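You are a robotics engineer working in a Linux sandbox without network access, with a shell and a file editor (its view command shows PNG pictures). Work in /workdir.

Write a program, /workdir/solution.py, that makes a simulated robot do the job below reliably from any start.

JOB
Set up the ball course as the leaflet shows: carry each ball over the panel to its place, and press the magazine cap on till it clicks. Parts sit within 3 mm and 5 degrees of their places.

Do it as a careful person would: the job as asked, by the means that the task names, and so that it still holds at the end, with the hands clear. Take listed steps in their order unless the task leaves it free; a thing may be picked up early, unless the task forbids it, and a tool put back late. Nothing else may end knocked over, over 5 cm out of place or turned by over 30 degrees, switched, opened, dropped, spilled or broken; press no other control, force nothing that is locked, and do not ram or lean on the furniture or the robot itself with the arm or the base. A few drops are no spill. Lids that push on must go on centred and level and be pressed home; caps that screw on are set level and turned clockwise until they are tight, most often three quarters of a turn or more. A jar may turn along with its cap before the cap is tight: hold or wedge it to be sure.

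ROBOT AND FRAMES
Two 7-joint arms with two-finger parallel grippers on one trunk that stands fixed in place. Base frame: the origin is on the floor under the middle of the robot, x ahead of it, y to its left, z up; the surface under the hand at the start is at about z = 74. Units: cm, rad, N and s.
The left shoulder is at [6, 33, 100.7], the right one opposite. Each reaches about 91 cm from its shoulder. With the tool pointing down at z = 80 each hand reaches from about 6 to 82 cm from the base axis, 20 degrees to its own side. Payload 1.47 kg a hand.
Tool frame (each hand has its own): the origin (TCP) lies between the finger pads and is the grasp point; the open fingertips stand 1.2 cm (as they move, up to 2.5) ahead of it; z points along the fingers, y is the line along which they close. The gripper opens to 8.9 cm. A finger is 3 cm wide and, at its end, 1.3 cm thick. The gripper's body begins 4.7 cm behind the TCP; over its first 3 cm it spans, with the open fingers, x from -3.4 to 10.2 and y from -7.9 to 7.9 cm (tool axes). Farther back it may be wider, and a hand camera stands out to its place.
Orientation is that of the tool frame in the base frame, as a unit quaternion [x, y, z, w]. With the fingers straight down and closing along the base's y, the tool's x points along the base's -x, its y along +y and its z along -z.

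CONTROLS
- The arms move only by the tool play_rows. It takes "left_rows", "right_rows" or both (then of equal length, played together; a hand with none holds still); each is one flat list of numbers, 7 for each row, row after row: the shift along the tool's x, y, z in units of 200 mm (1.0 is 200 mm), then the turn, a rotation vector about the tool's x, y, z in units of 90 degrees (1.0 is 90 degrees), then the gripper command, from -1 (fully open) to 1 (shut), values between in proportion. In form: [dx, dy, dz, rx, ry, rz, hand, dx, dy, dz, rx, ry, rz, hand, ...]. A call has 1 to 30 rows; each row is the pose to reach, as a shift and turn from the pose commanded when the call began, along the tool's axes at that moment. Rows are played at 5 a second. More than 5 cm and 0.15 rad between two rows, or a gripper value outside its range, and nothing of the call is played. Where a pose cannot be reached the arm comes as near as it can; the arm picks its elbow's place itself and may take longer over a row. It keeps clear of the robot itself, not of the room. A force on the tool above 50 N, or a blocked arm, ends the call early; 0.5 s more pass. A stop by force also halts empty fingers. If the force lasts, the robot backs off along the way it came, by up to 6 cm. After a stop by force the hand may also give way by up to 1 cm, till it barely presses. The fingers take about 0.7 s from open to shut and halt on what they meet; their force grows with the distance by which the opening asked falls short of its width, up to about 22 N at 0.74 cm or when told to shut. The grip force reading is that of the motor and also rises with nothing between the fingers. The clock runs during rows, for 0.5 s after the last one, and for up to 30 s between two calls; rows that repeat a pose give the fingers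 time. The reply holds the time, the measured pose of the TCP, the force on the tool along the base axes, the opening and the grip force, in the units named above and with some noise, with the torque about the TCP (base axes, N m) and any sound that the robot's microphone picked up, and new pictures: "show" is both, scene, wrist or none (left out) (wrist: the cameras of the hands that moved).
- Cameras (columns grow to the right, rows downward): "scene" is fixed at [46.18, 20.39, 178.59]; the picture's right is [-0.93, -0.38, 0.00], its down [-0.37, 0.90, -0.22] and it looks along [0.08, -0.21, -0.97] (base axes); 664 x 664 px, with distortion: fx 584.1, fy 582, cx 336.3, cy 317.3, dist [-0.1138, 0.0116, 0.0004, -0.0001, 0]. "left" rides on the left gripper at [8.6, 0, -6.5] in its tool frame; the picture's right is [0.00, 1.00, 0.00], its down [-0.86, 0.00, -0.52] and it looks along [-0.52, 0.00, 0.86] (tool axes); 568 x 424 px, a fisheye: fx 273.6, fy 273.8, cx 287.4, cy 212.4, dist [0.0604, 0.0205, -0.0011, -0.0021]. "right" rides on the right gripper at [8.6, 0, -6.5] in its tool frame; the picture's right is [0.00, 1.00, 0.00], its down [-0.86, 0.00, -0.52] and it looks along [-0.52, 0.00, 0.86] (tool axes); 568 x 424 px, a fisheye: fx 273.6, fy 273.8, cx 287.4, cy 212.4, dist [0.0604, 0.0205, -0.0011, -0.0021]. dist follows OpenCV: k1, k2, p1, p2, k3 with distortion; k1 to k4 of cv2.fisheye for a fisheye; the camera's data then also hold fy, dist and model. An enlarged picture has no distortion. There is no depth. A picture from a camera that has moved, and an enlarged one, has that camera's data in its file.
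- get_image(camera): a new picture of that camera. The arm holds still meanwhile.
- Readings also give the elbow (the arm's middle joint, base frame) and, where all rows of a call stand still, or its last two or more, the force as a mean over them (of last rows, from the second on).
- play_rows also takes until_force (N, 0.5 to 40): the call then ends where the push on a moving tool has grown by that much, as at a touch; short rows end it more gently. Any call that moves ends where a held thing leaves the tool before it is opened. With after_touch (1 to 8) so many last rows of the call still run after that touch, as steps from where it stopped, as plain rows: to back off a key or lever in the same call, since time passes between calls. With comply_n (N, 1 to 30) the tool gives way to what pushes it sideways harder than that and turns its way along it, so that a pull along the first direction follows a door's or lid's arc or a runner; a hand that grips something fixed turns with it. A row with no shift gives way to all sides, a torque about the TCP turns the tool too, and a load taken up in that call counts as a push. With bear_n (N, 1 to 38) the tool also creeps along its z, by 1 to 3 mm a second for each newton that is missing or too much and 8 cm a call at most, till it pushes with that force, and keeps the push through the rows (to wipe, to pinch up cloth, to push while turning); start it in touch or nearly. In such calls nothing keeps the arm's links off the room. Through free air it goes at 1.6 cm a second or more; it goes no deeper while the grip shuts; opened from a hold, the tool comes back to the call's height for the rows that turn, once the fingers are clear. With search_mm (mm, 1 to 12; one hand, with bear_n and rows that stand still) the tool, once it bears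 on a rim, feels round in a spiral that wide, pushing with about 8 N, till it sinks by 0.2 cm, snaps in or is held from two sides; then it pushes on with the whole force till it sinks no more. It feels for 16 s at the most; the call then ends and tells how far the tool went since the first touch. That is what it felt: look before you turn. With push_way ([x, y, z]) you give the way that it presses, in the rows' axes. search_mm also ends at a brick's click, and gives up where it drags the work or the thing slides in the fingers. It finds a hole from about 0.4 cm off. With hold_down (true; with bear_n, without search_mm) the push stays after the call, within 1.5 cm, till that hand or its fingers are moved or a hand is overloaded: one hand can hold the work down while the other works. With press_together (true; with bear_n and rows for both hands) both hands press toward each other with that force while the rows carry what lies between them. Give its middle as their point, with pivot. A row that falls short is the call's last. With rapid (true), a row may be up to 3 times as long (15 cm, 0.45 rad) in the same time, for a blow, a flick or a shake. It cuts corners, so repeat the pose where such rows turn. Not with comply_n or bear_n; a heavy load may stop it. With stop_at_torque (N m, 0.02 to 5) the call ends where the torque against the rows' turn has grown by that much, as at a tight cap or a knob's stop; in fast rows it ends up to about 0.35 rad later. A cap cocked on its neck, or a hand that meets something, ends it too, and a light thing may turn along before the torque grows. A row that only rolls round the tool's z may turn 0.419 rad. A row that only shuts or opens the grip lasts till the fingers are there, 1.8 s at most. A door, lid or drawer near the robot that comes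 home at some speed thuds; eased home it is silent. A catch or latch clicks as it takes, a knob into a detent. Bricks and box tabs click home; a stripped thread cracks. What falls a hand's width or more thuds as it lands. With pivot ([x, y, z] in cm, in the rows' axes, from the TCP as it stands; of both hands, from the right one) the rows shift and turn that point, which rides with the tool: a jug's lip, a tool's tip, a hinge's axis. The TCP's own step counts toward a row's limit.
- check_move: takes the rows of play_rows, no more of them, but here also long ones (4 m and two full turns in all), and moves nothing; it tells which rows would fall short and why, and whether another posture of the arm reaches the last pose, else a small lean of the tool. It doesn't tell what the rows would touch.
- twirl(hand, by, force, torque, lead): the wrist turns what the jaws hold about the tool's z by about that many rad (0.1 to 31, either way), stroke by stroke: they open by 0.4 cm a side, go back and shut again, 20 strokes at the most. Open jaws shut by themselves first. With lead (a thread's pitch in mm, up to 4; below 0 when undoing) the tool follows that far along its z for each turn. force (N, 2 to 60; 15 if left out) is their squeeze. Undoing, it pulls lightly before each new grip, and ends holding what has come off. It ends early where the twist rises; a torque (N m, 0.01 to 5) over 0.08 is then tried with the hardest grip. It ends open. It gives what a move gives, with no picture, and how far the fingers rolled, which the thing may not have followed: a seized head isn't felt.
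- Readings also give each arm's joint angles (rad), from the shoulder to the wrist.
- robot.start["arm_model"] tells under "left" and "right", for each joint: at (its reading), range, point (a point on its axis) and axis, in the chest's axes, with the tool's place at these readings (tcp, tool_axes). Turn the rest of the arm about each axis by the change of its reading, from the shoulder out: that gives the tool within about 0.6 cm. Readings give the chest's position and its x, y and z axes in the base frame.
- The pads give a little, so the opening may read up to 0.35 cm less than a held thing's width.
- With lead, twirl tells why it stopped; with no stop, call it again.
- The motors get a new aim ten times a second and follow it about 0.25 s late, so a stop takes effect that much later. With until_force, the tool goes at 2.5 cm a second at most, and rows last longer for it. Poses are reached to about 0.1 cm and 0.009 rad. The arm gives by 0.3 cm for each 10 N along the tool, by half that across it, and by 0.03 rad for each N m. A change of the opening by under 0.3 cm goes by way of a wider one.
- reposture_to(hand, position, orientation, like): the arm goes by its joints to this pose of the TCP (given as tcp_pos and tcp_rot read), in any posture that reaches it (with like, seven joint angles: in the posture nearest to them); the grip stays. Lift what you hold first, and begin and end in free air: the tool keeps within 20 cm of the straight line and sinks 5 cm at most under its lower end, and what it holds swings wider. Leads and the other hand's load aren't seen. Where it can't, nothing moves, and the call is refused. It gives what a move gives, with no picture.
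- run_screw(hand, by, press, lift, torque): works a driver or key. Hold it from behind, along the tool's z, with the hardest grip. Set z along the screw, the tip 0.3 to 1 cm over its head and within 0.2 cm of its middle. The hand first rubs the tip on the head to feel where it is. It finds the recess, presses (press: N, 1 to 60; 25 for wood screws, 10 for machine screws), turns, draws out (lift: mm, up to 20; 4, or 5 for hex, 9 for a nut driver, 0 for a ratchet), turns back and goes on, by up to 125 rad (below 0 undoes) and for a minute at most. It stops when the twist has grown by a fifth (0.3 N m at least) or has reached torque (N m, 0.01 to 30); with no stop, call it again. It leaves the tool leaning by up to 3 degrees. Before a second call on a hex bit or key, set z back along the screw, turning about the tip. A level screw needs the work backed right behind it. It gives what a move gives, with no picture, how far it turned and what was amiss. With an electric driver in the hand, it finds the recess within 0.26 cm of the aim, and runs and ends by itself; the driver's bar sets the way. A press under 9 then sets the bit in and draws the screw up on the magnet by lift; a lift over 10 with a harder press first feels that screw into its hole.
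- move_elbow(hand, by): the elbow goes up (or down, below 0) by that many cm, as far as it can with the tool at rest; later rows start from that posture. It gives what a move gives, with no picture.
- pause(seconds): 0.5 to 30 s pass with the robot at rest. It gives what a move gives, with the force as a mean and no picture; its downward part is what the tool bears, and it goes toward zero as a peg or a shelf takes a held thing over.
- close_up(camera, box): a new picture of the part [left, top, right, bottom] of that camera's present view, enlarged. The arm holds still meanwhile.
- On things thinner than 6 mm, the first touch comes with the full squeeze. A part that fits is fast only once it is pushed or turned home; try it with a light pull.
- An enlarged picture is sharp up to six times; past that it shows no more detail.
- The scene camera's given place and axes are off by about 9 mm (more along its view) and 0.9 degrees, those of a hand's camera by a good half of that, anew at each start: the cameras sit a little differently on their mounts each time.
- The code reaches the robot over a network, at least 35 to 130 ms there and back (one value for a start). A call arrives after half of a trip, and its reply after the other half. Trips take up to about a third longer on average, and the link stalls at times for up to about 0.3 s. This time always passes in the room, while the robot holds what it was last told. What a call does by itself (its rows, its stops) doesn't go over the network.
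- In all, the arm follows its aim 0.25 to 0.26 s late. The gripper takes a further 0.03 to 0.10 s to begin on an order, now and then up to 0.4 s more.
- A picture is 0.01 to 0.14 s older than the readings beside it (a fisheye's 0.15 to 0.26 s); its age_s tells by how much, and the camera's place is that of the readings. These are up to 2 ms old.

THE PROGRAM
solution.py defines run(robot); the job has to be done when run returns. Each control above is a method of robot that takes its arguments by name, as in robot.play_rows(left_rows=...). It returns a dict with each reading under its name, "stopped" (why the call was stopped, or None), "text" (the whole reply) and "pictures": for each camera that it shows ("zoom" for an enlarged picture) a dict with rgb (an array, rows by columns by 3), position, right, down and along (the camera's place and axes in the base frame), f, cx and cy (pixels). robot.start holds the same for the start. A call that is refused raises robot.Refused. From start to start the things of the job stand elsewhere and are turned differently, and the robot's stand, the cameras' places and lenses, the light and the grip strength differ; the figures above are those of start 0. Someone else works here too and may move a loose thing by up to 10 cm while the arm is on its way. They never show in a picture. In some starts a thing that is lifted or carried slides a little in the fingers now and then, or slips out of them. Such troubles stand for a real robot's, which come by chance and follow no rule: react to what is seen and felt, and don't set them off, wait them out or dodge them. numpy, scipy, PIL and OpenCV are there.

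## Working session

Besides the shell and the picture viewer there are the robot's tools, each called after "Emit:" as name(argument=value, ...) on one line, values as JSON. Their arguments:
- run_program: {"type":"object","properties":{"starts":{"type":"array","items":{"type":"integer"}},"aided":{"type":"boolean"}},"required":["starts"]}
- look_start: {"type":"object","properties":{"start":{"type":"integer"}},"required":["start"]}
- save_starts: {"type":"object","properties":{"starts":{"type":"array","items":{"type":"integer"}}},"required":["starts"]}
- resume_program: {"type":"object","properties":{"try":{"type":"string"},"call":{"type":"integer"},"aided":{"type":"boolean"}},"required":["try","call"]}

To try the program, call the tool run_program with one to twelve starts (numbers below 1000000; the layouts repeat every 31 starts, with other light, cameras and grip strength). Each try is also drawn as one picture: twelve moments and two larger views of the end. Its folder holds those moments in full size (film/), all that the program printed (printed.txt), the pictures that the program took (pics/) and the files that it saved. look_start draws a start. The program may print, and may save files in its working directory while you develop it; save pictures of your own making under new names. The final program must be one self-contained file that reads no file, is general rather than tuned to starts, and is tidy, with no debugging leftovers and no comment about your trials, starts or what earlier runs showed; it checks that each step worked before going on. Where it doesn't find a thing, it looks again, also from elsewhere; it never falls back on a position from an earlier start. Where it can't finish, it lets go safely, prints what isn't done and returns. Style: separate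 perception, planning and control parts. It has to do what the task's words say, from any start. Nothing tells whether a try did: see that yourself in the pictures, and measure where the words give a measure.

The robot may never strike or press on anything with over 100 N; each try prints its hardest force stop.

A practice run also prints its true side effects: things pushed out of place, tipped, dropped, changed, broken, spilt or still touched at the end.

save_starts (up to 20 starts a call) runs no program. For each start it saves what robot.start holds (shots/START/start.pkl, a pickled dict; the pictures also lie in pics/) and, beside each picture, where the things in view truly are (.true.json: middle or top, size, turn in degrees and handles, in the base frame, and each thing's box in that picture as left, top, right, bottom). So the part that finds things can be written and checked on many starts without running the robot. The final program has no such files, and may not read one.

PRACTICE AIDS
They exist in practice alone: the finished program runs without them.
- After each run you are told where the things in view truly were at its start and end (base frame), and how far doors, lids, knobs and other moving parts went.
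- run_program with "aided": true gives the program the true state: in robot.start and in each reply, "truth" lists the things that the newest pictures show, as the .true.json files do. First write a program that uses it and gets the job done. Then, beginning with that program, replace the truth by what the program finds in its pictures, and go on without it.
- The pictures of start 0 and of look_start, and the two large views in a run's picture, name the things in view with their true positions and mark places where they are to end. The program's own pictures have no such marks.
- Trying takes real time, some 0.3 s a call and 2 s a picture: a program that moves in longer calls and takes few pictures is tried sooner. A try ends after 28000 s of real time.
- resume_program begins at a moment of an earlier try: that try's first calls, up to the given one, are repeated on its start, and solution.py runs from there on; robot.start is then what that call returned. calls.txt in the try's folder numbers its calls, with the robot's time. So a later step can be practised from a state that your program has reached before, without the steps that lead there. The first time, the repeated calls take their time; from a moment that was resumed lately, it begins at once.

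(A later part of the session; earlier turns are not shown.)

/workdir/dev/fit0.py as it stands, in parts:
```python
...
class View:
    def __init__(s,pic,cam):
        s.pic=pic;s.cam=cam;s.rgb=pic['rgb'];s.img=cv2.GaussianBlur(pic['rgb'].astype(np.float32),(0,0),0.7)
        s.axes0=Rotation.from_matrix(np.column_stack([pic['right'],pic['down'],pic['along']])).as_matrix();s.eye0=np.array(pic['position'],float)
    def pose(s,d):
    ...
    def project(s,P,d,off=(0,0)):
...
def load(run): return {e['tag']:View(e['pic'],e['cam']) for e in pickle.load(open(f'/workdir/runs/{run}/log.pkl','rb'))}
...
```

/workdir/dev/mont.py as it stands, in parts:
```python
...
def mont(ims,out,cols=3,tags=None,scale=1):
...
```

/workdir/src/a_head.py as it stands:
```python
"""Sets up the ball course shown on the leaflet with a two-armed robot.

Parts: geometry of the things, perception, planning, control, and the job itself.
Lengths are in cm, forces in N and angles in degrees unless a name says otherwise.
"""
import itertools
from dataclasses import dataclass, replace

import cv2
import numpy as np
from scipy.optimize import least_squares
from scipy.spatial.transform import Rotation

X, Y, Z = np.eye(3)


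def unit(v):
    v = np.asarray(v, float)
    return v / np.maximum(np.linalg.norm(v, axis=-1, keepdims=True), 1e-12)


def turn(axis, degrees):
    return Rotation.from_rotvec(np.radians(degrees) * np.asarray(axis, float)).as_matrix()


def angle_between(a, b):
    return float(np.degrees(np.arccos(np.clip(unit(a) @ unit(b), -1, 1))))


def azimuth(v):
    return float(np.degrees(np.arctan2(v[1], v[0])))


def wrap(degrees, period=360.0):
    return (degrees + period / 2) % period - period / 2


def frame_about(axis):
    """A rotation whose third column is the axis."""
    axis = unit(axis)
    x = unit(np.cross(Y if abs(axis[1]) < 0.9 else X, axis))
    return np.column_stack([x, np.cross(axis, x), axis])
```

View /workdir/v/a.png

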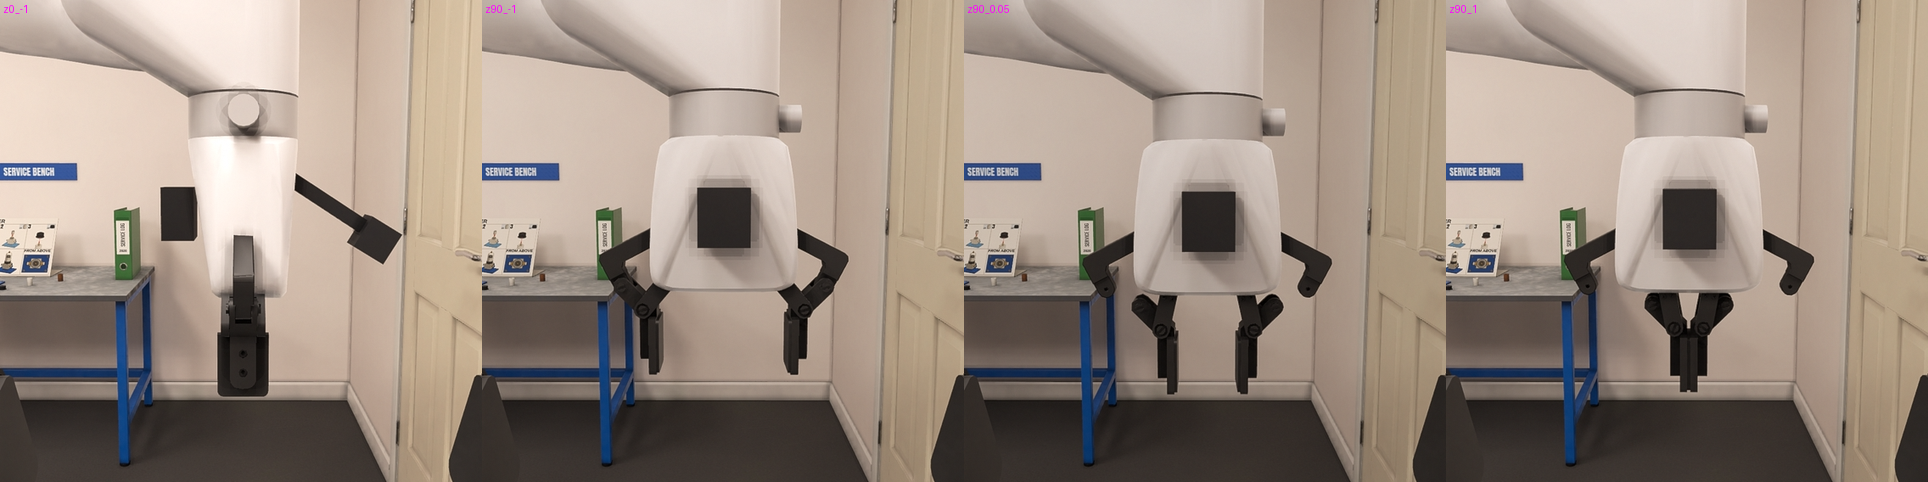

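```bash
cd /workdir; cat > dev/m5.py <<'E'
exec(open('/workdir/dev/fit0.py').read())
import sys;sys.path.insert(0,'/workdir/dev');from mont import mont
L={e['tag']:e for e in pickle.load(open('runs/007_start5/log.pkl','rb'))}
ims=[]
for t,ax in(('z0_-1',0),('z90_-1',1),('z90_0.05',1)):
    e=L[t];v=View(e['pic'],'right');d=e['state'];R=Rotation.from_quat(d['left_tcp_rot']).as_matrix();p=np.array(d['left_tcp_pos'])
    res=22;a=np.arange(-12*res,12*res)/res;b=np.arange(-22*res,4*res)/res
    A,B=np.meshgrid(a,b);P=p+A.reshape(-1,1)*R[:,ax]+B.reshape(-1,1)*R[:,2]
    uv=v.project(P,np.zeros(6)).reshape(*A.shape,2).astype(np.float32)
    im=cv2.remap(v.rgb,uv[...,0],uv[...,1],cv2.INTER_CUBIC);o=im.copy()
    for k in range(-12,12,2): cv2.line(o,((k+12)*res,0),((k+12)*res,999),(255,0,255) if k==0 else (0,160,255))
    for k in range(-22,4,2): cv2.line(o,(0,(k+22)*res),(999,(k+22)*res),(255,0,255) if k==0 else (0,160,255))
    ims.append(cv2.addWeighted(im,.6,o,.4,0))
mont(ims,'/workdir/v/a.png',3)
E
python3 dev/m5.py
```

```text
(no output)
```

View /workdir/v/a.png

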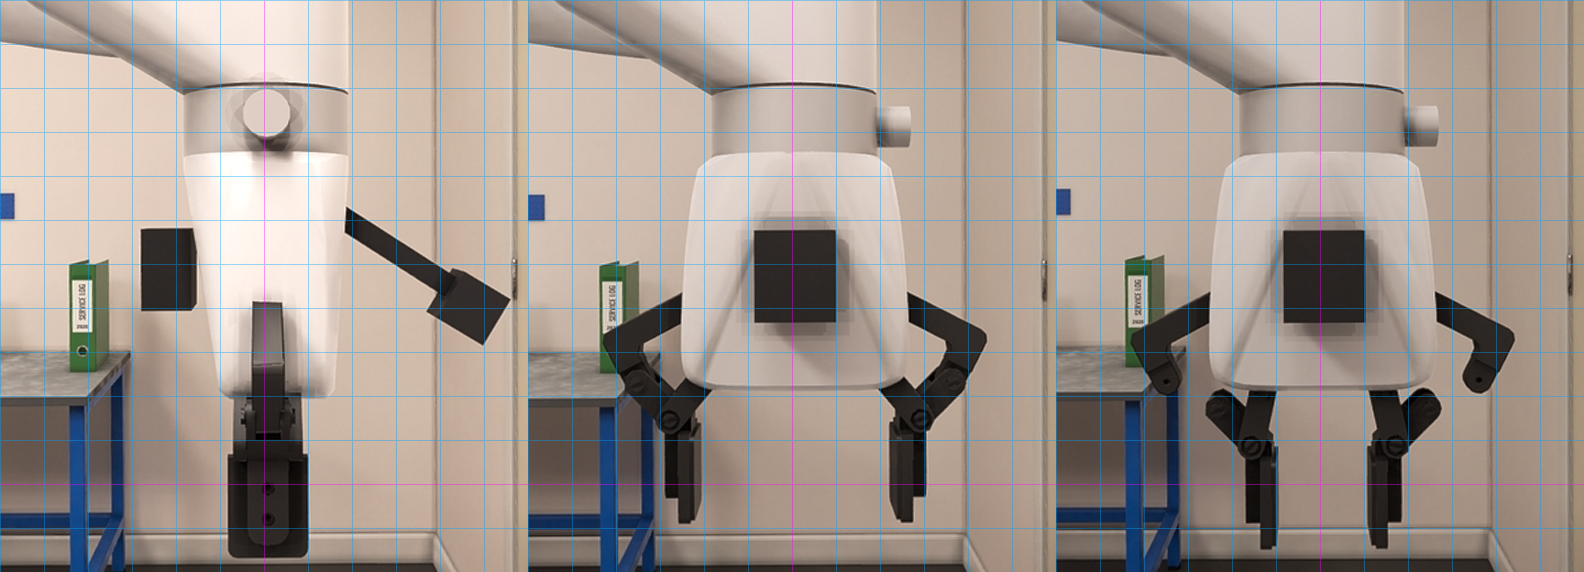

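```bash
cd /workdir; cat > src/a_head.py <<'E'
"""Sets up the ball course shown on the leaflet with a two-armed robot.

The file has five parts: geometry, perception, planning, control and the job itself.
Lengths are in cm, forces in N and angles in degrees unless a name says otherwise.
"""
import itertools
from dataclasses import dataclass
from typing import NamedTuple

import cv2
import numpy as np
from scipy.spatial.transform import Rotation

# ======================================================================================
# Geometry
# ======================================================================================

X, Y, Z = np.eye(3)
TABLE = 74.0


def unit(v):
    v = np.asarray(v, float)
    return v / np.maximum(np.linalg.norm(v, axis=-1, keepdims=True), 1e-12)


def turn(axis, degrees):
    return Rotation.from_rotvec(np.radians(degrees) * np.asarray(axis, float)).as_matrix()


def rotvec(matrix):
    return Rotation.from_matrix(matrix).as_rotvec()


def from_rotvec(vector):
    return Rotation.from_rotvec(vector).as_matrix()


def angle_between(a, b):
    return float(np.degrees(np.arccos(np.clip(unit(a) @ unit(b), -1, 1))))


def aligning(a, b):
    """The smallest rotation that takes direction a to direction b."""
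    axis = np.cross(a, b)
    return turn(unit(axis if np.linalg.norm(axis) > 1e-9 else np.cross(a, [0.6, 0.8, 0.1])), angle_between(a, b))


def azimuth(v):
    return float(np.degrees(np.arctan2(v[1], v[0])))


def wrap(degrees, period=360.0):
    return (degrees + period / 2) % period - period / 2


def ramp(x, low, high):
    return np.clip((x - low) / (high - low), 0, 1)


class Pose:
    """A position p and a rotation R. Calling it takes points from its own frame outward."""

    def __init__(self, p=(0, 0, 0), R=np.eye(3)):
        self.p, self.R = np.array(p, float), np.array(R, float)

    def __call__(self, points):
        return np.asarray(points, float) @ self.R.T + self.p

    def __matmul__(self, other):
        return Pose(self(other.p), self.R @ other.R)

    def inverse(self):
        return Pose(-self.p @ self.R, self.R.T)

    def shifted(self, shift):
        return Pose(self.p + shift, self.R)

    @property
    def axis(self):
        return self.R[:, 2]


class Solids(NamedTuple):
    """A union of boxes, cylinders and spheres; `curved` marks the axes along which each is round."""
    centre: np.ndarray
    axes: np.ndarray
    half: np.ndarray
    curved: np.ndarray

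    def placed(self, pose):
        return Solids(pose(self.centre), pose.R @ self.axes, self.half, self.curved)

    def _local(self, points):
        return np.matmul(points[None] - self.centre[:, None], self.axes)

    def distance(self, points):
        """Signed distance from each point to the nearest surface."""
        p, curved = self._local(points), self.curved[:, None]
        radial = np.sqrt((p * p * curved).sum(-1)) - self.half[:, :1]
        radial[~self.curved[:, 0]] = -np.inf
        q = np.concatenate([np.where(curved, -np.inf, abs(p) - self.half[:, None]), radial[..., None]], -1)
        return (np.linalg.norm(np.maximum(q, 0), axis=-1) + np.minimum(q.max(-1), 0)).min(0)

    def hides(self, points, eye, grow=-0.04):
        """Tells for each point whether a solid lies between it and the eye."""
        o = self._local(points)
        d = self._local(eye[None]) - o + 1e-9
        half, curved = self.half[:, None] + grow, self.curved[:, None]
        near, far = (-half - o) / d, (half - o) / d
        enter, leave = np.minimum(near, far).max(-1), np.maximum(near, far).min(-1)
        a, b = (d * d * curved).sum(-1) + 1e-12, (o * d * curved).sum(-1)
        root = np.sqrt(np.maximum(b * b - a * ((o * o * curved).sum(-1) - half[..., 0] ** 2), 0))
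        enter, leave = np.maximum(enter, (-b - root) / a), np.minimum(leave, (-b + root) / a)
        return ((enter < leave) & (leave > 0) & (enter < 1)).any(0)

    def skin(self, spacing):
        """Points spread over the surfaces."""
        points = []
        for centre, axes, half, curved in zip(*self):
            steps = [np.linspace(-1, 1, int(np.ceil(2 * h / spacing)) + 1) for h in half]
            grid = np.stack(np.meshgrid(*steps), -1).reshape(-1, 3)
            grid = grid[abs(grid).max(1) > 0.999]
            if curved.any():
                grid[:, curved] = unit(grid[:, curved]) * abs(grid[:, curved]).max(1, keepdims=True)
            points.append(grid * half @ axes.T + centre)
        return np.vstack(points)


def join(parts):
    """Joins named tuples of arrays field by field."""
    parts = list(parts)
    return type(parts[0])(*map(np.concatenate, zip(*parts)))


def box(x, y, z, curved=(False, False, False)):
    """A box given by its extent (from, to) along each axis."""
    extent = np.array([x, y, z], float)
    return Solids(extent.mean(1)[None], np.eye(3)[None], np.ptp(extent, axis=1)[None] / 2, np.array([curved]))


def cylinder(radius, z, at=(0, 0)):
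    return box((at[0] - radius, at[0] + radius), (at[1] - radius, at[1] + radius), z, (True, True, False))


def sphere(radius):
    return box(*[(-radius, radius)] * 3, (True, True, True))


class Outline(NamedTuple):
    """Points on the edges of a thing, with the way the colour changes on leaving it (zero: any way)."""
    point: np.ndarray
    tangent: np.ndarray
    outward: np.ndarray
    change: np.ndarray

    def where(self, keep):
        return Outline(*(field[keep] for field in self))


LEAVING = {None: (0, 0, 0), "white": (-1, -1, -1), "black": (1, 1, 1), "blue": (1, 0, -1), "red": (-2, 1, 1),
           "green": (1, -2, 1), "orange": (-1, 0, 1), "yellow": (-1, -1, 2)}


def outline(point, tangent, outward, colour):
    fields = (point, tangent, outward, unit(LEAVING[colour]))
    return Outline(*(np.broadcast_to(np.asarray(f, float), np.shape(point)) for f in fields))


def spokes(count):
    a = np.linspace(0, 2 * np.pi, count, endpoint=False)
    return np.column_stack([np.cos(a), np.sin(a), 0 * a])


def ring(radius, centre, colour=None, out=1, up=0, count=40):
    radial = spokes(count)
    return outline(centre + radius * radial, np.cross(Z, radial), out * radial + up * Z, colour)


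def line(a, b, count, outward=Z, colour=None):
    a, b = np.array(a, float), np.array(b, float)
    return outline(a + np.outer((np.arange(count) + 0.5) / count, b - a), unit(b - a), outward, colour)


def flanks(radius, z, eye, colour=None, count=14):
    """The two sides of a cylinder about the z axis as the eye sees them."""
    toward = unit(eye * [1, 1, 0])
    cos = min(radius / max(np.hypot(*eye[:2]), 1e-6), 1.0)
    sides = [cos * toward + s * np.sqrt(1 - cos * cos) * np.cross(Z, toward) for s in (-1, 1)]
    edges = join(line(radius * n + z[0] * Z, radius * n + z[1] * Z, count, n, colour) for n in sides)
    return edges.where(np.full(2 * count, cos < 0.8))


def end_silhouette(radius, z, up, eye, colour=None, count=40):
    """The part of a cylinder's end circle (up: 1 the top, -1 the foot) that borders on the background."""
    edges, radial = ring(radius, z * Z, colour, 1, up, count), spokes(count)
    sight = eye - edges.point
    return edges.where(((sight * radial).sum(1) > 0) != (up * sight[:, 2] > 0))


def box_silhouette(solid, eye, colour=None, spacing=0.5):
    centre, axes, half = solid.centre[0], solid.axes[0], solid.half[0]
    eye, edges = (eye - centre) @ axes, []
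    for i, s, t in itertools.product(range(3), (-1, 1), (-1, 1)):
        j, k = (i + 1) % 3, (i + 2) % 3
        if (s * eye[j] > half[j]) != (t * eye[k] > half[k]):
            middle, along = centre + s * half[j] * axes[:, j] + t * half[k] * axes[:, k], half[i] * axes[:, i]
            count = max(3, int(2 * half[i] / spacing))
            edges.append(line(middle - along, middle + along, count, s * axes[:, j] + t * axes[:, k], colour))
    return join(edges)

E
cat > src/b_things.py <<'E'

# The things. Each has its origin in the middle of its foot (a ball: at its centre) and its z axis up.

class Panel:
    """The fixed base of the course: x runs from its blue front strip to the back, y to the magazine's end."""
    name = "panel"
    TOP = 3.0
    TUBE_MOUTH = np.array([0, 11.5, TOP + 2.8])
    NEAR_MOUTH = np.array([-4, -11, TOP + 2.6])
    FAR_MOUTH = np.array([4, -11, TOP + 2.6])
    GUIDE_MOUTH = np.array([0, 0, TOP + 4.0])
    SLATS = np.arange(-16, 17, 2.0)
    solids = join([box((-8, 8), (-17.4, 17.4), (0, TOP)), box((-6, 6), (-19.3, 19.3), (0, 0.6)),
                   cylinder(3.08, (TOP, TUBE_MOUTH[2]), TUBE_MOUTH),
                   cylinder(1.37, (TOP, NEAR_MOUTH[2]), NEAR_MOUTH), cylinder(1.37, (TOP, FAR_MOUTH[2]), FAR_MOUTH),
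                   box((-7.16, -5.26), (-0.98, 0.98), (TOP, GUIDE_MOUTH[2])),
                   box((5.26, 7.16), (-0.98, 0.98), (TOP, GUIDE_MOUTH[2]))])
    cover = solids

    def outline(self, eye):
        edges = [ring(3.08, self.TUBE_MOUTH, count=60), ring(2.53, self.TUBE_MOUTH, count=60)]
        edges += [ring(r, mouth, count=30) for mouth in (self.NEAR_MOUTH, self.FAR_MOUTH) for r in (1.37, 0.98)]
        top = self.GUIDE_MOUTH[2]
        for s in (-1, 1):
            edges.append(line((7.16 * s, -0.8, top), (7.16 * s, 0.8, top), 10))
            for t in (-1, 1):
                edges.append(line((7.0 * s, 0.98 * t, top), (5.4 * s, 0.98 * t, top), 6))
                edges.append(line((5.26 * s, 0.6 * t, top), (5.26 * s, 0.9 * t, top), 3))
        for y in self.SLATS:
            away = 1 if y > eye[1] else -1
            edges.append(line((-7.4, y + 0.75 * away, self.TOP), (7.8, y + 0.75 * away, self.TOP), 8, away * Y, "white"))
            edges.append(line((-7.63, y - 0.6, self.TOP), (-7.63, y + 0.6, self.TOP), 3, X, "blue"))
            edges.append(line((7.97, y - 0.6, self.TOP), (7.97, y + 0.6, self.TOP), 2))
        return join(edges)

    def brightness(self, x, y):
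        """How light the top is at the given places, against the table."""
        grey = np.ones_like(x)
        on = (abs(x) < 8) & (abs(y) < 17.4)
        grey[on & ((abs(wrap(y, 2.0)) > 0.75) | (abs(y) > 16.75))] = 0.2
        grey[on & (x < -7.63)] = 0.5
        grey[np.hypot(abs(x) - 4, y - self.FAR_MOUTH[1]) < 2.1] = 0.2
        grey[np.hypot(x, y - self.TUBE_MOUTH[1]) < 3.2] = 1.0
        return grey


PANEL = Panel()

# The gripper, in the tool frame.

OPEN = 8.9
CAMERA_MOUNT = Pose((8.62, 0, -6.46), [[0, -0.856, -0.517], [1, 0, 0], [0, -0.517, 0.856]])
HAND_BODY = join([box((-3.2, 3.2), (-5.1, 5.1), (-15.5, -4.7)), box((-0.8, 0.8), (-8.7, 8.7), (-9, -4.7)),
                  box((-5.6, -3.2), (-1.8, 1.8), (-12, -8.3)), box((7.4, 11.2), (-1.5, 1.5), (-10.2, -6)),
                  box((3.2, 7.4), (-0.8, 0.8), (-13, -9.5)), cylinder(4.6, (-29, -15.5))])


def tip_reach(opening):
    """How far the fingertips stand ahead of the TCP; the linkage swings them forward as they close."""
    return float(np.sqrt(5.5 ** 2 - (opening / 2 - 0.9) ** 2) - 3.0)


def fingers(opening):
    tip, gap, parts = tip_reach(opening), opening / 2, []
    for s in (-1, 1):
        parts += [box((-1.55, 1.55), (s * gap, s * (gap + 0.7)), (tip - 4.2, tip)),
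                  box((-0.9, 0.9), (s * gap, s * (gap + 1.3)), (tip - 4.2, tip - 0.5)),
                  box((-1.2, 1.2), (s * gap, s * (gap + 2.0)), (tip - 5.0, tip - 3.9)),
                  box((-1.2, 1.2), (s * gap, s * (gap + 3.3)), (tip - 7.4, tip - 5.0))]
    return join(parts)

E
cat > src/c_views.py <<'E'

# ======================================================================================
# Perception
# ======================================================================================

class Camera:
    """What is learnt about one camera: how it sits on its mount, and how its data differ from the arm's."""

    def __init__(self, name):
        self.name = name
        self.fault = Pose()
        self.offsets = []

    def note(self, given, tool):
        expected = tool @ CAMERA_MOUNT
        self.offsets.append(np.r_[expected.p - given.p, rotvec(expected.R @ given.R.T)])

    def true_pose(self, given):
        if self.offsets:
            offset = np.mean(self.offsets, axis=0)
            given = Pose(given.p + offset[:3], from_rotvec(offset[3:]) @ given.R)
        return given @ self.fault


class View:
    """A picture with its camera. A hand's view also knows where that hand's fingers were."""

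    def __init__(self, picture, camera, tool=None, opening=OPEN):
        self.camera, self.lens, self.rgb = camera, picture, picture["rgb"]
        axes = np.column_stack([picture["right"], picture["down"], picture["along"]])
        self.given = Pose(picture["position"], Rotation.from_matrix(axes).as_matrix())
        self.smooth = cv2.GaussianBlur(self.rgb.astype(np.float32), (0, 0), 0.7)
        self.f, self.size = picture["f"], np.array(self.rgb.shape[1::-1])
        self.tool, self.opening = tool, opening
        self.hand = None
        if tool is not None:
            camera.note(self.given, tool)
            self.hand = join([fingers(opening), box((-3, 3), (-8.7, 8.7), (-9, -4.7))]).placed(tool)
        self.cache = {}

    @property
    def pose(self):
        return self.camera.true_pose(self.given)

    def project(self, points):
        local = self.pose.inverse()(points)
        x, y, z = local[..., 0], local[..., 1], local[..., 2]
        k = self.lens.get("dist")
        if k is not None and self.lens["model"] == "fisheye":
            r = np.hypot(x, y) + 1e-9
            t = np.arctan2(r, z)
            scale = np.where(t < 1.25, t * np.polyval([*k[3::-1], 1], t * t), 9.0) / r
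            u, v = x * scale, y * scale
        else:
            u, v = x / np.maximum(z, 1e-3), y / np.maximum(z, 1e-3)
            if k is not None:
                r2 = np.minimum(u * u + v * v, 2.0)
                scale = np.polyval([k[4], k[1], k[0], 1], r2)
                u, v = (u * scale + 2 * k[2] * u * v + k[3] * (r2 + 2 * u * u),
                        v * scale + 2 * k[3] * u * v + k[2] * (r2 + 2 * v * v))
        return np.stack([self.lens["cx"] + self.f * u, self.lens["cy"] + self.lens.get("fy", self.f) * v], -1)

    def framed(self, pixels, margin=3):
        return ((pixels > margin) & (pixels < self.size - 1 - margin)).all(-1)

    def sees(self, points):
        seen = self.framed(self.project(points))
        return seen if self.hand is None else seen & ~self.hand.hides(points, self.pose.p, grow=0.12)

    def scale_at(self, point):
        """Pixels for each cm."""
        return self.f / np.linalg.norm(point - self.pose.p)

    @staticmethod
    def sample(image, pixels):
        pixels = np.clip(pixels, -9, 9999).astype(np.float32)
        return cv2.remap(image, pixels[..., 0], pixels[..., 1], cv2.INTER_LINEAR, borderMode=cv2.BORDER_REPLICATE)

    def plan_view(self, frame, half, per_cm):
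        """The picture's brightness laid out on the xy plane of a frame, and where that plane is in the picture."""
        x, y = (np.arange(-round(h * per_cm), round(h * per_cm) + 1) / per_cm for h in half)
        pixels = self.project(frame(np.stack(np.meshgrid(x, y, [0], indexing="ij"), -1)[:, :, 0]))
        blur = max(0.3, 0.4 * self.scale_at(frame.p) / per_cm)
        return self.sample(cv2.GaussianBlur(self.smooth.mean(-1), (0, 0), blur), pixels), self.framed(pixels)


class Matches(NamedTuple):
    """Edge points of a model (in its own frame) and the picture's edges that were found for them."""
    view: View
    point: np.ndarray
    pixel: np.ndarray
    normal: np.ndarray
    tolerance: float
    sought: int


def match_edges(thing, pose, view, reach, blockers=None):
    """Seeks each visible edge point of the thing in the picture, up to `reach` cm across its edge."""
    eye = pose.inverse()(view.pose.p)
    edges = thing.outline(eye)
    visible = view.sees(pose(edges.point))
    if thing.cover is not None:
        visible &= ~thing.cover.hides(edges.point, eye)
    if blockers is not None:
        visible &= ~blockers.hides(pose(edges.point), view.pose.p)
    edges = edges.where(visible)
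    span = max(2, round(reach * view.scale_at(pose.p)))
    if not visible.any():
        return Matches(view, edges.point, np.zeros((0, 2)), np.zeros((0, 2)), 1.0, 0)

    pixel, ahead, outside = (view.project(pose(edges.point + 0.01 * step)) for step in (0, edges.tangent, edges.outward))
    along = unit(ahead - pixel)
    normal = along[:, ::-1] * [1, -1]
    normal *= np.where(((outside - pixel) * normal).sum(1) < 0, -1, 1)[:, None]
    steps = np.arange(-span - 1, span + 1.1, 0.5)
    across = pixel[:, None] + steps[:, None] * normal[:, None]
    before, middle, after = (view.sample(view.smooth, across + s * along[:, None]) for s in (-1.5, 0, 1.5))
    profile = (before + middle + after) / 3
    slope, steps = profile[:, 2:] - profile[:, :-2], steps[1:-1]
    signed = np.einsum("nsc,nc->ns", slope, edges.change)
    strength = np.where(edges.change.any(1)[:, None], np.maximum(signed, 0), np.linalg.norm(slope, axis=-1))
    crosswise = np.linalg.norm(after - before, axis=-1)[:, 1:-1] / 3

    inner = strength[:, 1:-1]
    peak = (inner >= strength[:, :-2]) & (inner > strength[:, 2:]) & (inner > 3)
    peak &= crosswise[:, 1:-1] < 0.6 * np.linalg.norm(slope, axis=-1)[:, 1:-1]
    merit = peak * np.sqrt(inner) * np.exp(-(steps[1:-1] / span) ** 2)
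    best, row = merit.argmax(1) + 1, np.arange(len(pixel))
    a, b, c = (strength[row, best + i] for i in (-1, 0, 1))
    shift = steps[best] + 0.25 * (a - c) / np.minimum(a - 2 * b + c, -1e-6)
    found = peak.any(1)
    return Matches(view, edges.point[found], (pixel + shift[:, None] * normal)[found], normal[found],
                   max(0.5, span / 5), len(pixel))


def edge_errors(matches, pose):
    return ((matches.view.project(pose(matches.point)) - matches.pixel) * matches.normal).sum(1)


def adjust(all_matches, pose, spread, cameras=(), rounds=4):
    """Moves the pose, and the given cameras on their mounts, till the matched edges meet.

    `spread` tells how far the pose may be off: cm along and degrees about the base axes.
    """
    start, count = pose, 6 * (1 + len(cameras))
    stiffness = np.r_[spread[:3], np.radians(spread[3:]), [0.7, 0.7, 0.7, 0.015, 0.015, 0.015] * len(cameras)] ** -2.0
    for _ in range(rounds):
        moved = [np.r_[pose.p - start.p, rotvec(pose.R @ start.R.T)]]
        moved += [np.r_[c.fault.p, rotvec(c.fault.R)] for c in cameras]
        normal_matrix, gradient = np.diag(stiffness), stiffness * np.concatenate(moved)
        for m in all_matches:
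            points, eye = pose(m.point), m.view.pose
            pixels = m.view.project(points + 0.01 * np.vstack([np.zeros(3), np.eye(3)])[:, None])
            error = ((pixels[0] - m.pixel) * m.normal).sum(1) / m.tolerance
            pull = ((pixels[1:] - pixels[0]) * m.normal).sum(-1).T / (0.01 * m.tolerance)
            jacobian = np.zeros((len(points), count))
            jacobian[:, :6] = np.hstack([pull, np.cross(points - pose.p, pull)])
            if m.view.camera in cameras:
                i = 6 + 6 * cameras.index(m.view.camera)
                jacobian[:, i:i + 6] = -np.hstack([pull @ eye.R, np.cross(points - eye.p, pull) @ eye.R])
            weighted = jacobian.T / (1 + error ** 2)
            normal_matrix, gradient = normal_matrix + weighted @ jacobian, gradient + weighted @ error
        step = -np.linalg.solve(normal_matrix, gradient).reshape(-1, 6)
        pose = Pose(pose.p + step[0, :3], from_rotvec(step[0, 3:]) @ pose.R)
        for camera, s in zip(cameras, step[1:]):
            camera.fault = camera.fault @ Pose(s[:3], from_rotvec(s[3:]))
    return pose


ON_TABLE = (1.0, 1.0, 0.001, 0.01, 0.01, 10.0)
FREE = (1.0, 1.0, 1.0, 5.0, 5.0, 5.0)


def fit(thing, pose, views, spread=FREE, reaches=(0.5, 0.3, 0.15, 0.08), blockers=None):
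    """Refines a pose on the thing's edges. Returns it with the share of the edge points that it explains."""
    for reach in reaches:
        matches = [match_edges(thing, pose, view, reach, blockers) for view in views]
        pose = adjust(matches, pose, spread)
    explained = sum((abs(edge_errors(m, pose)) < max(1.0, 0.04 * m.view.scale_at(pose.p))).sum() for m in matches)
    return pose, explained / max(sum(m.sought for m in matches), 25)


def rough_panel(views):
    """Finds the panel to within a few cm by its stripes. Returns its pose and the share of it that shows stripes."""
    per_cm, best = 3, (None, 0.0)
    for yaw in range(-40, 41, 8):
        frame = Pose((55, 0, TABLE + Panel.TOP), turn(Z, yaw))
        stripes = 0
        for view in views:
            grey, framed = view.plan_view(frame, (40, 55), per_cm)
            grey = np.log(grey + 10)
            wave = (grey - cv2.blur(grey, (2 * per_cm, 1))) * np.exp(1j * np.pi * np.arange(grey.shape[1]) / per_cm)
            energy = np.hypot(*(cv2.GaussianBlur(part, (0, 0), 1.5 * per_cm) for part in (wave.real, wave.imag)))
            stripes = np.maximum(stripes, ramp(energy, 0.03, 0.12) * framed)
        share = cv2.blur(stripes, (34 * per_cm + 1, 16 * per_cm + 1))
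        i, j = np.unravel_index(share.argmax(), share.shape)
        if share[i, j] > best[1]:
            best = Pose(frame((i / per_cm - 40, j / per_cm - 55, -Panel.TOP)), frame.R), float(share[i, j])
    return best


def panel_in_view(view, guess):
    """The panel's pose as one uncalibrated view shows it, and how well the edges fit."""
    per_cm, slack, best = 5, 7, (-1.0, guess)
    x, y = np.meshgrid(*(np.arange(-h * per_cm, h * per_cm + 1) / per_cm for h in (10, 20)), indexing="ij")
    template = cv2.GaussianBlur(PANEL.brightness(x, y).astype(np.float32), (0, 0), 1.2)
    for yaw in np.arange(-9, 9.1, 1.5):
        frame = Pose(guess((0, 0, Panel.TOP)), guess.R @ turn(Z, yaw))
        grey, _ = view.plan_view(frame, (10 + slack, 20 + slack), per_cm)
        _, score, _, (j, i) = cv2.minMaxLoc(cv2.matchTemplate(grey, template, cv2.TM_CCOEFF_NORMED))
        if score > best[0]:
            best = score, Pose(frame((i / per_cm - slack, j / per_cm - slack, -Panel.TOP)), frame.R)
    trials = [fit(PANEL, best[1] @ Pose(slip * Y), [view], (1, 1, 1, 1, 1, 3), (0.6, 0.4, 0.25, 0.15, 0.08))
              for slip in (0, -2, 2)]
    return max(trials, key=lambda trial: trial[1])


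def calibrate(views, guess):
    """Finds the panel's pose and each camera's place on its mount from views of the panel.

    Returns the pose and the views that agree with it.
    """
    matches = []
    for view in views:
        pose, share = panel_in_view(view, guess)
        if share > 0.45:
            matches.append(match_edges(PANEL, pose, view, 0.08))
    cameras = list({m.view.camera: None for m in matches})
    pose = guess
    for tolerance in (30, 8, 2):
        pose = adjust([m._replace(tolerance=tolerance) for m in matches], pose, (5, 5, 0.001, 0.01, 0.01, 10), cameras)
    pose = adjust([match_edges(PANEL, pose, m.view, 0.08) for m in matches], pose, ON_TABLE, cameras)
    return pose, [m.view for m in matches if np.median(abs(edge_errors(m, pose))) < 1.0]

E
cat > dev/t1.py <<'E'
import pickle,time,json
for f in('a_head','b_things','c_views'): exec(open(f'/workdir/src/{f}.py').read())
np.set_printoptions(suppress=True,precision=2)
for s in range(31):
    d=pickle.load(open(f'/workdir/shots/{s}/start.pkl','rb'))
    V=[View(p,Camera(n)) for n,p in d['pictures'].items()]
    t=time.time();pose,sh=rough_panel(V);t=time.time()-t
    out=[]
    for v in V:
        p,q=panel_in_view(v,pose); out.append(f'{p.p[:2]} {azimuth(p.R[:,0]):.1f} {q:.2f}')
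    print(s,pose.p[:2],round(azimuth(pose.R[:,0])),round(sh,2),'%.1fs'%t,*out)
E
time python3 dev/t1.py
```

```text
0 [65.33 -0.33] 0 0.88 1.2s [65.18 -0.32] 0.1 0.95 [65.94  0.43] -0.1 0.71 [65.87  0.58] 0.5 0.71
1 [55.67 -5.67] 0 0.83 1.0s [56.75 -5.68] 0.2 0.58 [55.38 -4.98] -0.1 0.80 [55.89 -4.56] 0.4 0.87
2 [61.    4.67] 0 0.81 1.1s [61.75  4.72] -0.4 0.85 [60.72  5.55] 0.2 0.67 [59.93  4.73] -0.1 0.81
3 [56.    5.33] 0 0.75 1.2s [61.9  -3.87] -1.5 0.17 [56.23  4.95] -0.1 0.73 [54.55  4.65] -0.0 0.80
4 [65.33  0.  ] 0 0.76 1.2s [65.51  0.87] 0.9 0.88 [58.64  0.16] 0.1 0.26 [59.21 -0.21] -2.5 0.24
5 [55.   -5.33] 0 0.79 1.1s [54.93 -6.23] -0.2 0.76 [55.81 -5.1 ] 0.1 0.78 [56.5  -5.17] -0.1 0.31
6 [50.33 -0.33] 0 0.87 1.1s [50.15  1.87] 0.5 0.90 [50.66  0.39] 0.4 0.84 [50.56 -0.34] 0.4 0.82
7 [55.67 -4.67] 0 0.79 0.9s [56.97 -3.6 ] 0.1 0.52 [55.22 -4.48] 0.5 0.73 [55.67 -5.  ] -0.1 0.85
8 [55.33 -6.33] 0 0.85 0.9s [55.33 -6.52] 0.1 0.91 [55.15 -4.34] -0.1 0.81 [55.6  -5.39] -0.1 0.79
9 [55.33  0.67] 0 0.81 1.3s [59.42  4.69] -0.7 0.23 [56.13  0.27] 0.0 0.55 [54.86  0.77] 0.2 0.79
10 [60.33  4.67] 0 0.73 1.2s [58.78  6.63] 1.1 0.59 [61.56  4.39] -0.2 0.74 [60.87  4.85] -0.7 0.75
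11 [65.  9.] 0 0.68 1.2s [64.15  8.94] 0.5 0.89 [64.96 10.63] 0.8 0.57 [63.83 10.34] 0.3 0.37
12 [61.    0.33] 0 0.82 1.3s [61.1   1.29] -1.5 0.56 [60.54 -0.44] -0.4 0.70 [61.11 -0.06] 0.5 0.73
13 [ 65.67 -10.  ] 0 0.83 1.3s [ 66.15 -10.26] -0.1 0.92 [ 59.17 -11.77] 0.0 0.23 [64.79 -9.87] 0.1 0.75
14 [60.67  5.  ] 0 0.78 1.2s [62.23  5.33] -0.1 0.32 [60.11  5.4 ] 0.5 0.74 [60.86  4.87] 0.6 0.53
15 [64.67  4.  ] 0 0.79 1.3s [65.07  3.44] -0.2 0.87 [65.38  4.78] -0.3 0.65 [66.16  4.36] -0.2 0.70
16 [55.  0.] 0 0.72 1.3s [55.7  -5.63] -0.1 0.37 [55.68 -0.43] -0.3 0.75 [55.  -0.6] -0.2 0.77
17 [45.33 15.33] 0 0.88 1.2s [46.  14.9] -0.2 0.89 [45.16 15.16] -0.3 0.72 [44.78 14.89] -0.6 0.83
18 [ 61.   -10.67] 0 0.84 1.2s [ 62.53 -10.63] -0.7 0.76 [ 60.38 -10.64] 0.8 0.59 [ 60.44 -10.33] -0.2 0.83
19 [55.  4.] 0 0.8 1.0s [54.99  4.16] 0.8 0.66 [55.59  5.3 ] -0.6 0.82 [54.43  5.31] 2.1 0.47
20 [55.67  0.  ] 0 0.82 1.0s [56.19 -0.46] 0.3 0.91 [55.67  0.2 ] -0.0 0.81 [54.29  0.16] 1.9 0.48
21 [59.33  8.  ] 0 0.85 1.0s [59.78  7.53] 0.9 0.79 [60.58  4.79] 0.3 0.60 [60.18  4.84] -0.4 0.71
22 [50.33  5.33] 0 0.93 1.0s [50.64  6.83] 0.3 0.83 [50.95  4.32] -0.2 0.82 [50.2   5.12] -0.4 0.87
23 [65.33  9.33] 0 0.78 1.0s [58.32  7.89] -0.2 0.20 [66.41  9.69] -0.5 0.64 [66.16  9.5 ] -3.2 0.33
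24 [55.    0.33] 0 0.74 1.0s [56.04  0.51] 0.6 0.81 [54.45 -0.03] -0.1 0.77 [54.96  0.68] -0.5 0.72
25 [64.33 -1.  ] 0 0.81 1.2s [64.42 -1.17] 0.1 0.91 [65.13  0.27] -0.4 0.73 [65.7  -0.02] -0.3 0.71
26 [50. -5.] 0 0.88 1.1s [49.9  -3.93] 0.6 0.73 [49.94 -4.56] 0.1 0.83 [50.63 -5.05] 0.3 0.85
27 [55.33  5.  ] 0 0.83 1.0s [55.73  5.72] -0.2 0.88 [55.02  4.39] -0.3 0.78 [58.37  2.71] -1.4 0.37
28 [50.33 -5.67] 0 0.8 1.1s [49.94 -4.62] 0.2 0.70 [50.93 -5.67] -0.1 0.83 [50.13 -4.6 ] 0.1 0.82
29 [50.  0.] 0 0.86 1.2s [49.29  0.74] -0.2 0.73 [50.89  0.1 ] 0.6 0.79 [50.54 -0.97] -2.2 0.44
30 [64.33  6.  ] 0 0.86 1.1s [64.12  5.85] 0.6 0.96 [65.38  4.44] -0.3 0.72 [65.89  5.14] 0.4 0.80
real	1m25.716s
user	1m24.915s
sys	0m0.354s
```

```bash
cd /workdir; cat > src/e_kin.py <<'E'

# ======================================================================================
# Planning
# ======================================================================================

SHOULDERS = {"left": np.array([6, 33, 100.7]), "right": np.array([6, -33, 100.7])}
SIDES = {"left": 1, "right": -1}
DOWNWARD = np.diag([1.0, -1.0, -1.0])
WRIST_BACK, WRIST_OFFSET, ARM_SPAN = 24.7, 7.6, 63.5
MOST_TWIST = 125


def stance(position, yaw, tilt=0.0, roll=0.0):
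    """A tool pose. The camera is on the yaw side; with tilt the fingers point that way, raising the camera."""
    return Pose(position, turn(Z, yaw) @ turn(Y, -tilt) @ turn(X, roll) @ DOWNWARD)


def stance_of(side, pose, twist=0.0):
    """Position, yaw, tilt and roll of a tool pose, with the yaw nearest to the given twist of the wrist."""
    yaw, pitch, roll = Rotation.from_matrix(pose.R @ DOWNWARD).as_euler("ZYX", degrees=True)
    about = azimuth(pose.p - SHOULDERS[side]) + twist
    return np.r_[pose.p, about + wrap(yaw - about), -pitch, roll]


def wrist_of(side, pose):
    """Where the forearm ends when the arm is stretched toward this pose."""
    hub = pose((0, 0, -WRIST_BACK))
    inward = SHOULDERS[side] - hub
    return hub + WRIST_OFFSET * unit(inward - (inward @ pose.axis) * pose.axis)


def reach_left(side, pose):
    """How many cm the arm has to spare at this pose."""
    distance = np.linalg.norm(wrist_of(side, pose) - SHOULDERS[side])
    return min(ARM_SPAN - distance, distance - 13)


def twist_of(side, pose):
    return wrap(azimuth(pose.R[:, 0]) - azimuth(pose.p - SHOULDERS[side]))


def drawn_in(side, pose):
    """The pose, brought toward the shoulder as far as it takes to reach it."""
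    inward = unit((SHOULDERS[side] - pose.p) * [1, 1, 0])
    for _ in range(40):
        if reach_left(side, pose) > 1:
            break
        pose = pose.shifted(inward)
    return pose


def viewpoint(target, yaw, tilt, distance):
    """The tool pose from which the hand's camera faces the target."""
    camera = stance((0, 0, 0), yaw, tilt) @ CAMERA_MOUNT
    return stance(target - distance * camera.axis - camera.p, yaw, tilt)


def parking(side):
    return stance((30, 46 * SIDES[side], 110), 0, 10)


def sweep(corners, step, swing):
    """Poses through a list of stances, at most `step` cm and `swing` degrees apart, easing in and out."""
    corners = np.array(corners)
    moves = np.diff(corners, axis=0)
    effort = np.maximum(np.linalg.norm(moves[:, :3], axis=1) / step, abs(moves[:, 3:]).sum(1) / swing)
    marks = np.r_[0, np.cumsum(effort + 1e-6)]
    count = int(np.ceil(marks[-1])) + (1 if marks[-1] > 1.5 else 0)
    pace = np.ones(count)
    pace[[0, -1]] = 0.5
    stances = np.column_stack([np.interp(np.cumsum(pace) / pace.sum() * marks[-1], marks, c) for c in corners.T])
    return [stance(s[:3], *s[3:]) for s in stances]

E
cat > src/g_control.py <<'E'

# ======================================================================================
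# Control
# ======================================================================================

class Rig:
    """The robot's arms and cameras, with their latest readings."""
    PACES = {"quick": (9.0, 18.0), "steady": (4.5, 7.8), "slow": (1.6, 4.0), "creep": (0.3, 1.0)}

    def __init__(self, robot):
        self.robot, self.readings = robot, dict(robot.start)
        self.cameras = {name: Camera(name) for name in ("scene", *SIDES)}
        self.asked_opening = dict.fromkeys(SIDES, OPEN)

    def tool(self, side):
        return Pose(self.readings[side + "_tcp_pos"], Rotation.from_quat(self.readings[side + "_tcp_rot"]).as_matrix())

    def opening(self, side):
        return self.readings[side + "_opening"]

    def stance(self, side):
        return stance_of(side, self.tool(side), SIDES[side] * np.degrees(self.readings[side + "_joint angles"][6]))

    def view(self, camera, picture):
        if camera in SIDES:
            return View(picture, self.cameras[camera], self.tool(camera), self.opening(camera))
        return View(picture, self.cameras[camera])

    def start_views(self):
        return [self.view(name, picture) for name, picture in self.robot.start["pictures"].items()]

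    def look(self, camera):
        return self.view(camera, self.robot.get_image(camera=camera)["pictures"][camera])

    def close_up(self, wide, points, margin=1.0):
        """An enlarged view of the points; `wide` is any view of that camera that is still up to date."""
        pixels = wide.project(points)
        middle = (pixels.min(0) + pixels.max(0)) / 2
        half = np.clip(np.ptp(pixels, axis=0).max() / 2 + margin * wide.scale_at(points.mean(0)), 48, 170)
        middle = np.clip(middle, half, wide.size - half)
        frame = [int(edge) for edge in (*(middle - half), *(middle + half))]
        return self.view(wide.camera.name, self.robot.close_up(camera=wide.camera.name, box=frame)["pictures"]["zoom"])

    def play(self, steps, **options):
        """Plays rows given for each hand as poses in its present tool frame."""
        length, rows = max(map(len, steps.values())), {}
        for side, poses in steps.items():
            grip = float(np.clip(1 - 2 * self.asked_opening[side] / OPEN, -1, 1))
            poses = poses + poses[-1:] * (length - len(poses))
            rows[side + "_rows"] = [float(v) for p in poses for v in (*p.p / 20, *rotvec(p.R) / (np.pi / 2), grip)]
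        reply = self.robot.play_rows(**rows, **options)
        self.readings.update(reply)
        return reply

    def move(self, routes, pace="steady", **options):
        """Takes each given hand through its list of poses. Returns the last reply."""
        paths = {side: sweep([self.stance(side)] + [stance_of(side, p) for p in poses], *self.PACES[pace])
                 for side, poses in routes.items()}
        if pace == "quick":
            options["rapid"] = True
        while True:
            steps = {side: [self.tool(side).inverse() @ p for p in poses[:30]] for side, poses in paths.items()}
            overturned = [i for poses in steps.values() for i, p in enumerate(poses) if np.linalg.norm(rotvec(p.R)) > 2.8]
            count = max(1, min(overturned + [30]))
            reply = self.play({side: poses[:count] for side, poses in steps.items()}, **options)
            paths = {side: poses[count:] for side, poses in paths.items() if poses[count:]}
            if reply["stopped"] or not paths:
                return reply

    def settle(self, side, pose, **options):
        """Takes out what is left between the hand and the pose."""
        return self.move({side: [pose]}, "slow", **options)

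E
cat > dev/e4.py <<'E'
import pickle,time
def run(robot):
    t0=time.time()
    rig=Rig(robot); log=[]
    def keep(tag,v): log.append(dict(tag=tag,pic=v.lens,cam=v.camera.name,tool=None if v.tool is None else (v.tool.p,v.tool.R),opening=v.opening)); return v
    sv=rig.start_views()
    for v in sv: keep('start',v)
    C=rough_panel(sv)[0].p
    def go(routes):
        r=rig.move(routes,'quick')
        for s,p in routes.items():
            e=np.linalg.norm(rig.tool(s).p-p[-1].p)
            if e>.4 or r['stopped']: print('ERR',s,e,r['stopped'],[l for l in r['text'].split('\n') if 'reach' in l])
        rig.move({s:p[-1:] for s,p in routes.items()},'slow')
    def wide(side,k):
        s=SIDES[side]
        if k==0: return drawn_in(side,viewpoint(C+[-8,24*s,0],0,33,46))
        return drawn_in(side,viewpoint(C+[4,34*s,0],25*s,50,48))
    def close(side,k):
        s=SIDES[side]
        if k==0: return drawn_in(side,viewpoint(C+[0,2*s,3],40*s,35,33))
        return drawn_in(side,viewpoint(C+[0,2*s,3],-95*s,35,33))
    def raised(side):
        t=rig.tool(side); return Pose([t.p[0],t.p[1],max(t.p[2],110)],t.R)
    rig.move({s:[drawn_in(s,raised(s)) ] for s in SIDES if True},'quick') if False else None
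    up={s:[Pose((0,0,min(-0.01,rig.tool(s).p[2]-110)*k/2)) for k in (1,2)] for s in SIDES}
    rig.play(up,rapid=True)
    for k in (0,1):
        go({s:[wide(s,k)] for s in SIDES})
        for s in SIDES: keep(f'wide{k}',rig.look(s))
    for s,o in(('left','right'),('right','left')):
        for k in (0,1):
            go({s:[close(s,k)],**({o:[parking(o)]} if k==0 else {})})
            v=keep(f'close{k}',rig.look(s))
            if ZOOM: keep(f'zoom{k}',rig.close_up(v,C+np.array([[8,17,3],[-8,17,3],[8,-17,3],[-8,-17,3]])))
    go({'right':[parking('right')]})
    keep('scene',rig.look('scene'))
    pickle.dump(log,open('log.pkl','wb'))
    print('real',time.time()-t0)
ZOOM=True
E
cat src/a_head.py src/b_things.py src/c_views.py src/e_kin.py src/g_control.py dev/e4.py > solution.py
```

```text
(no output)
```

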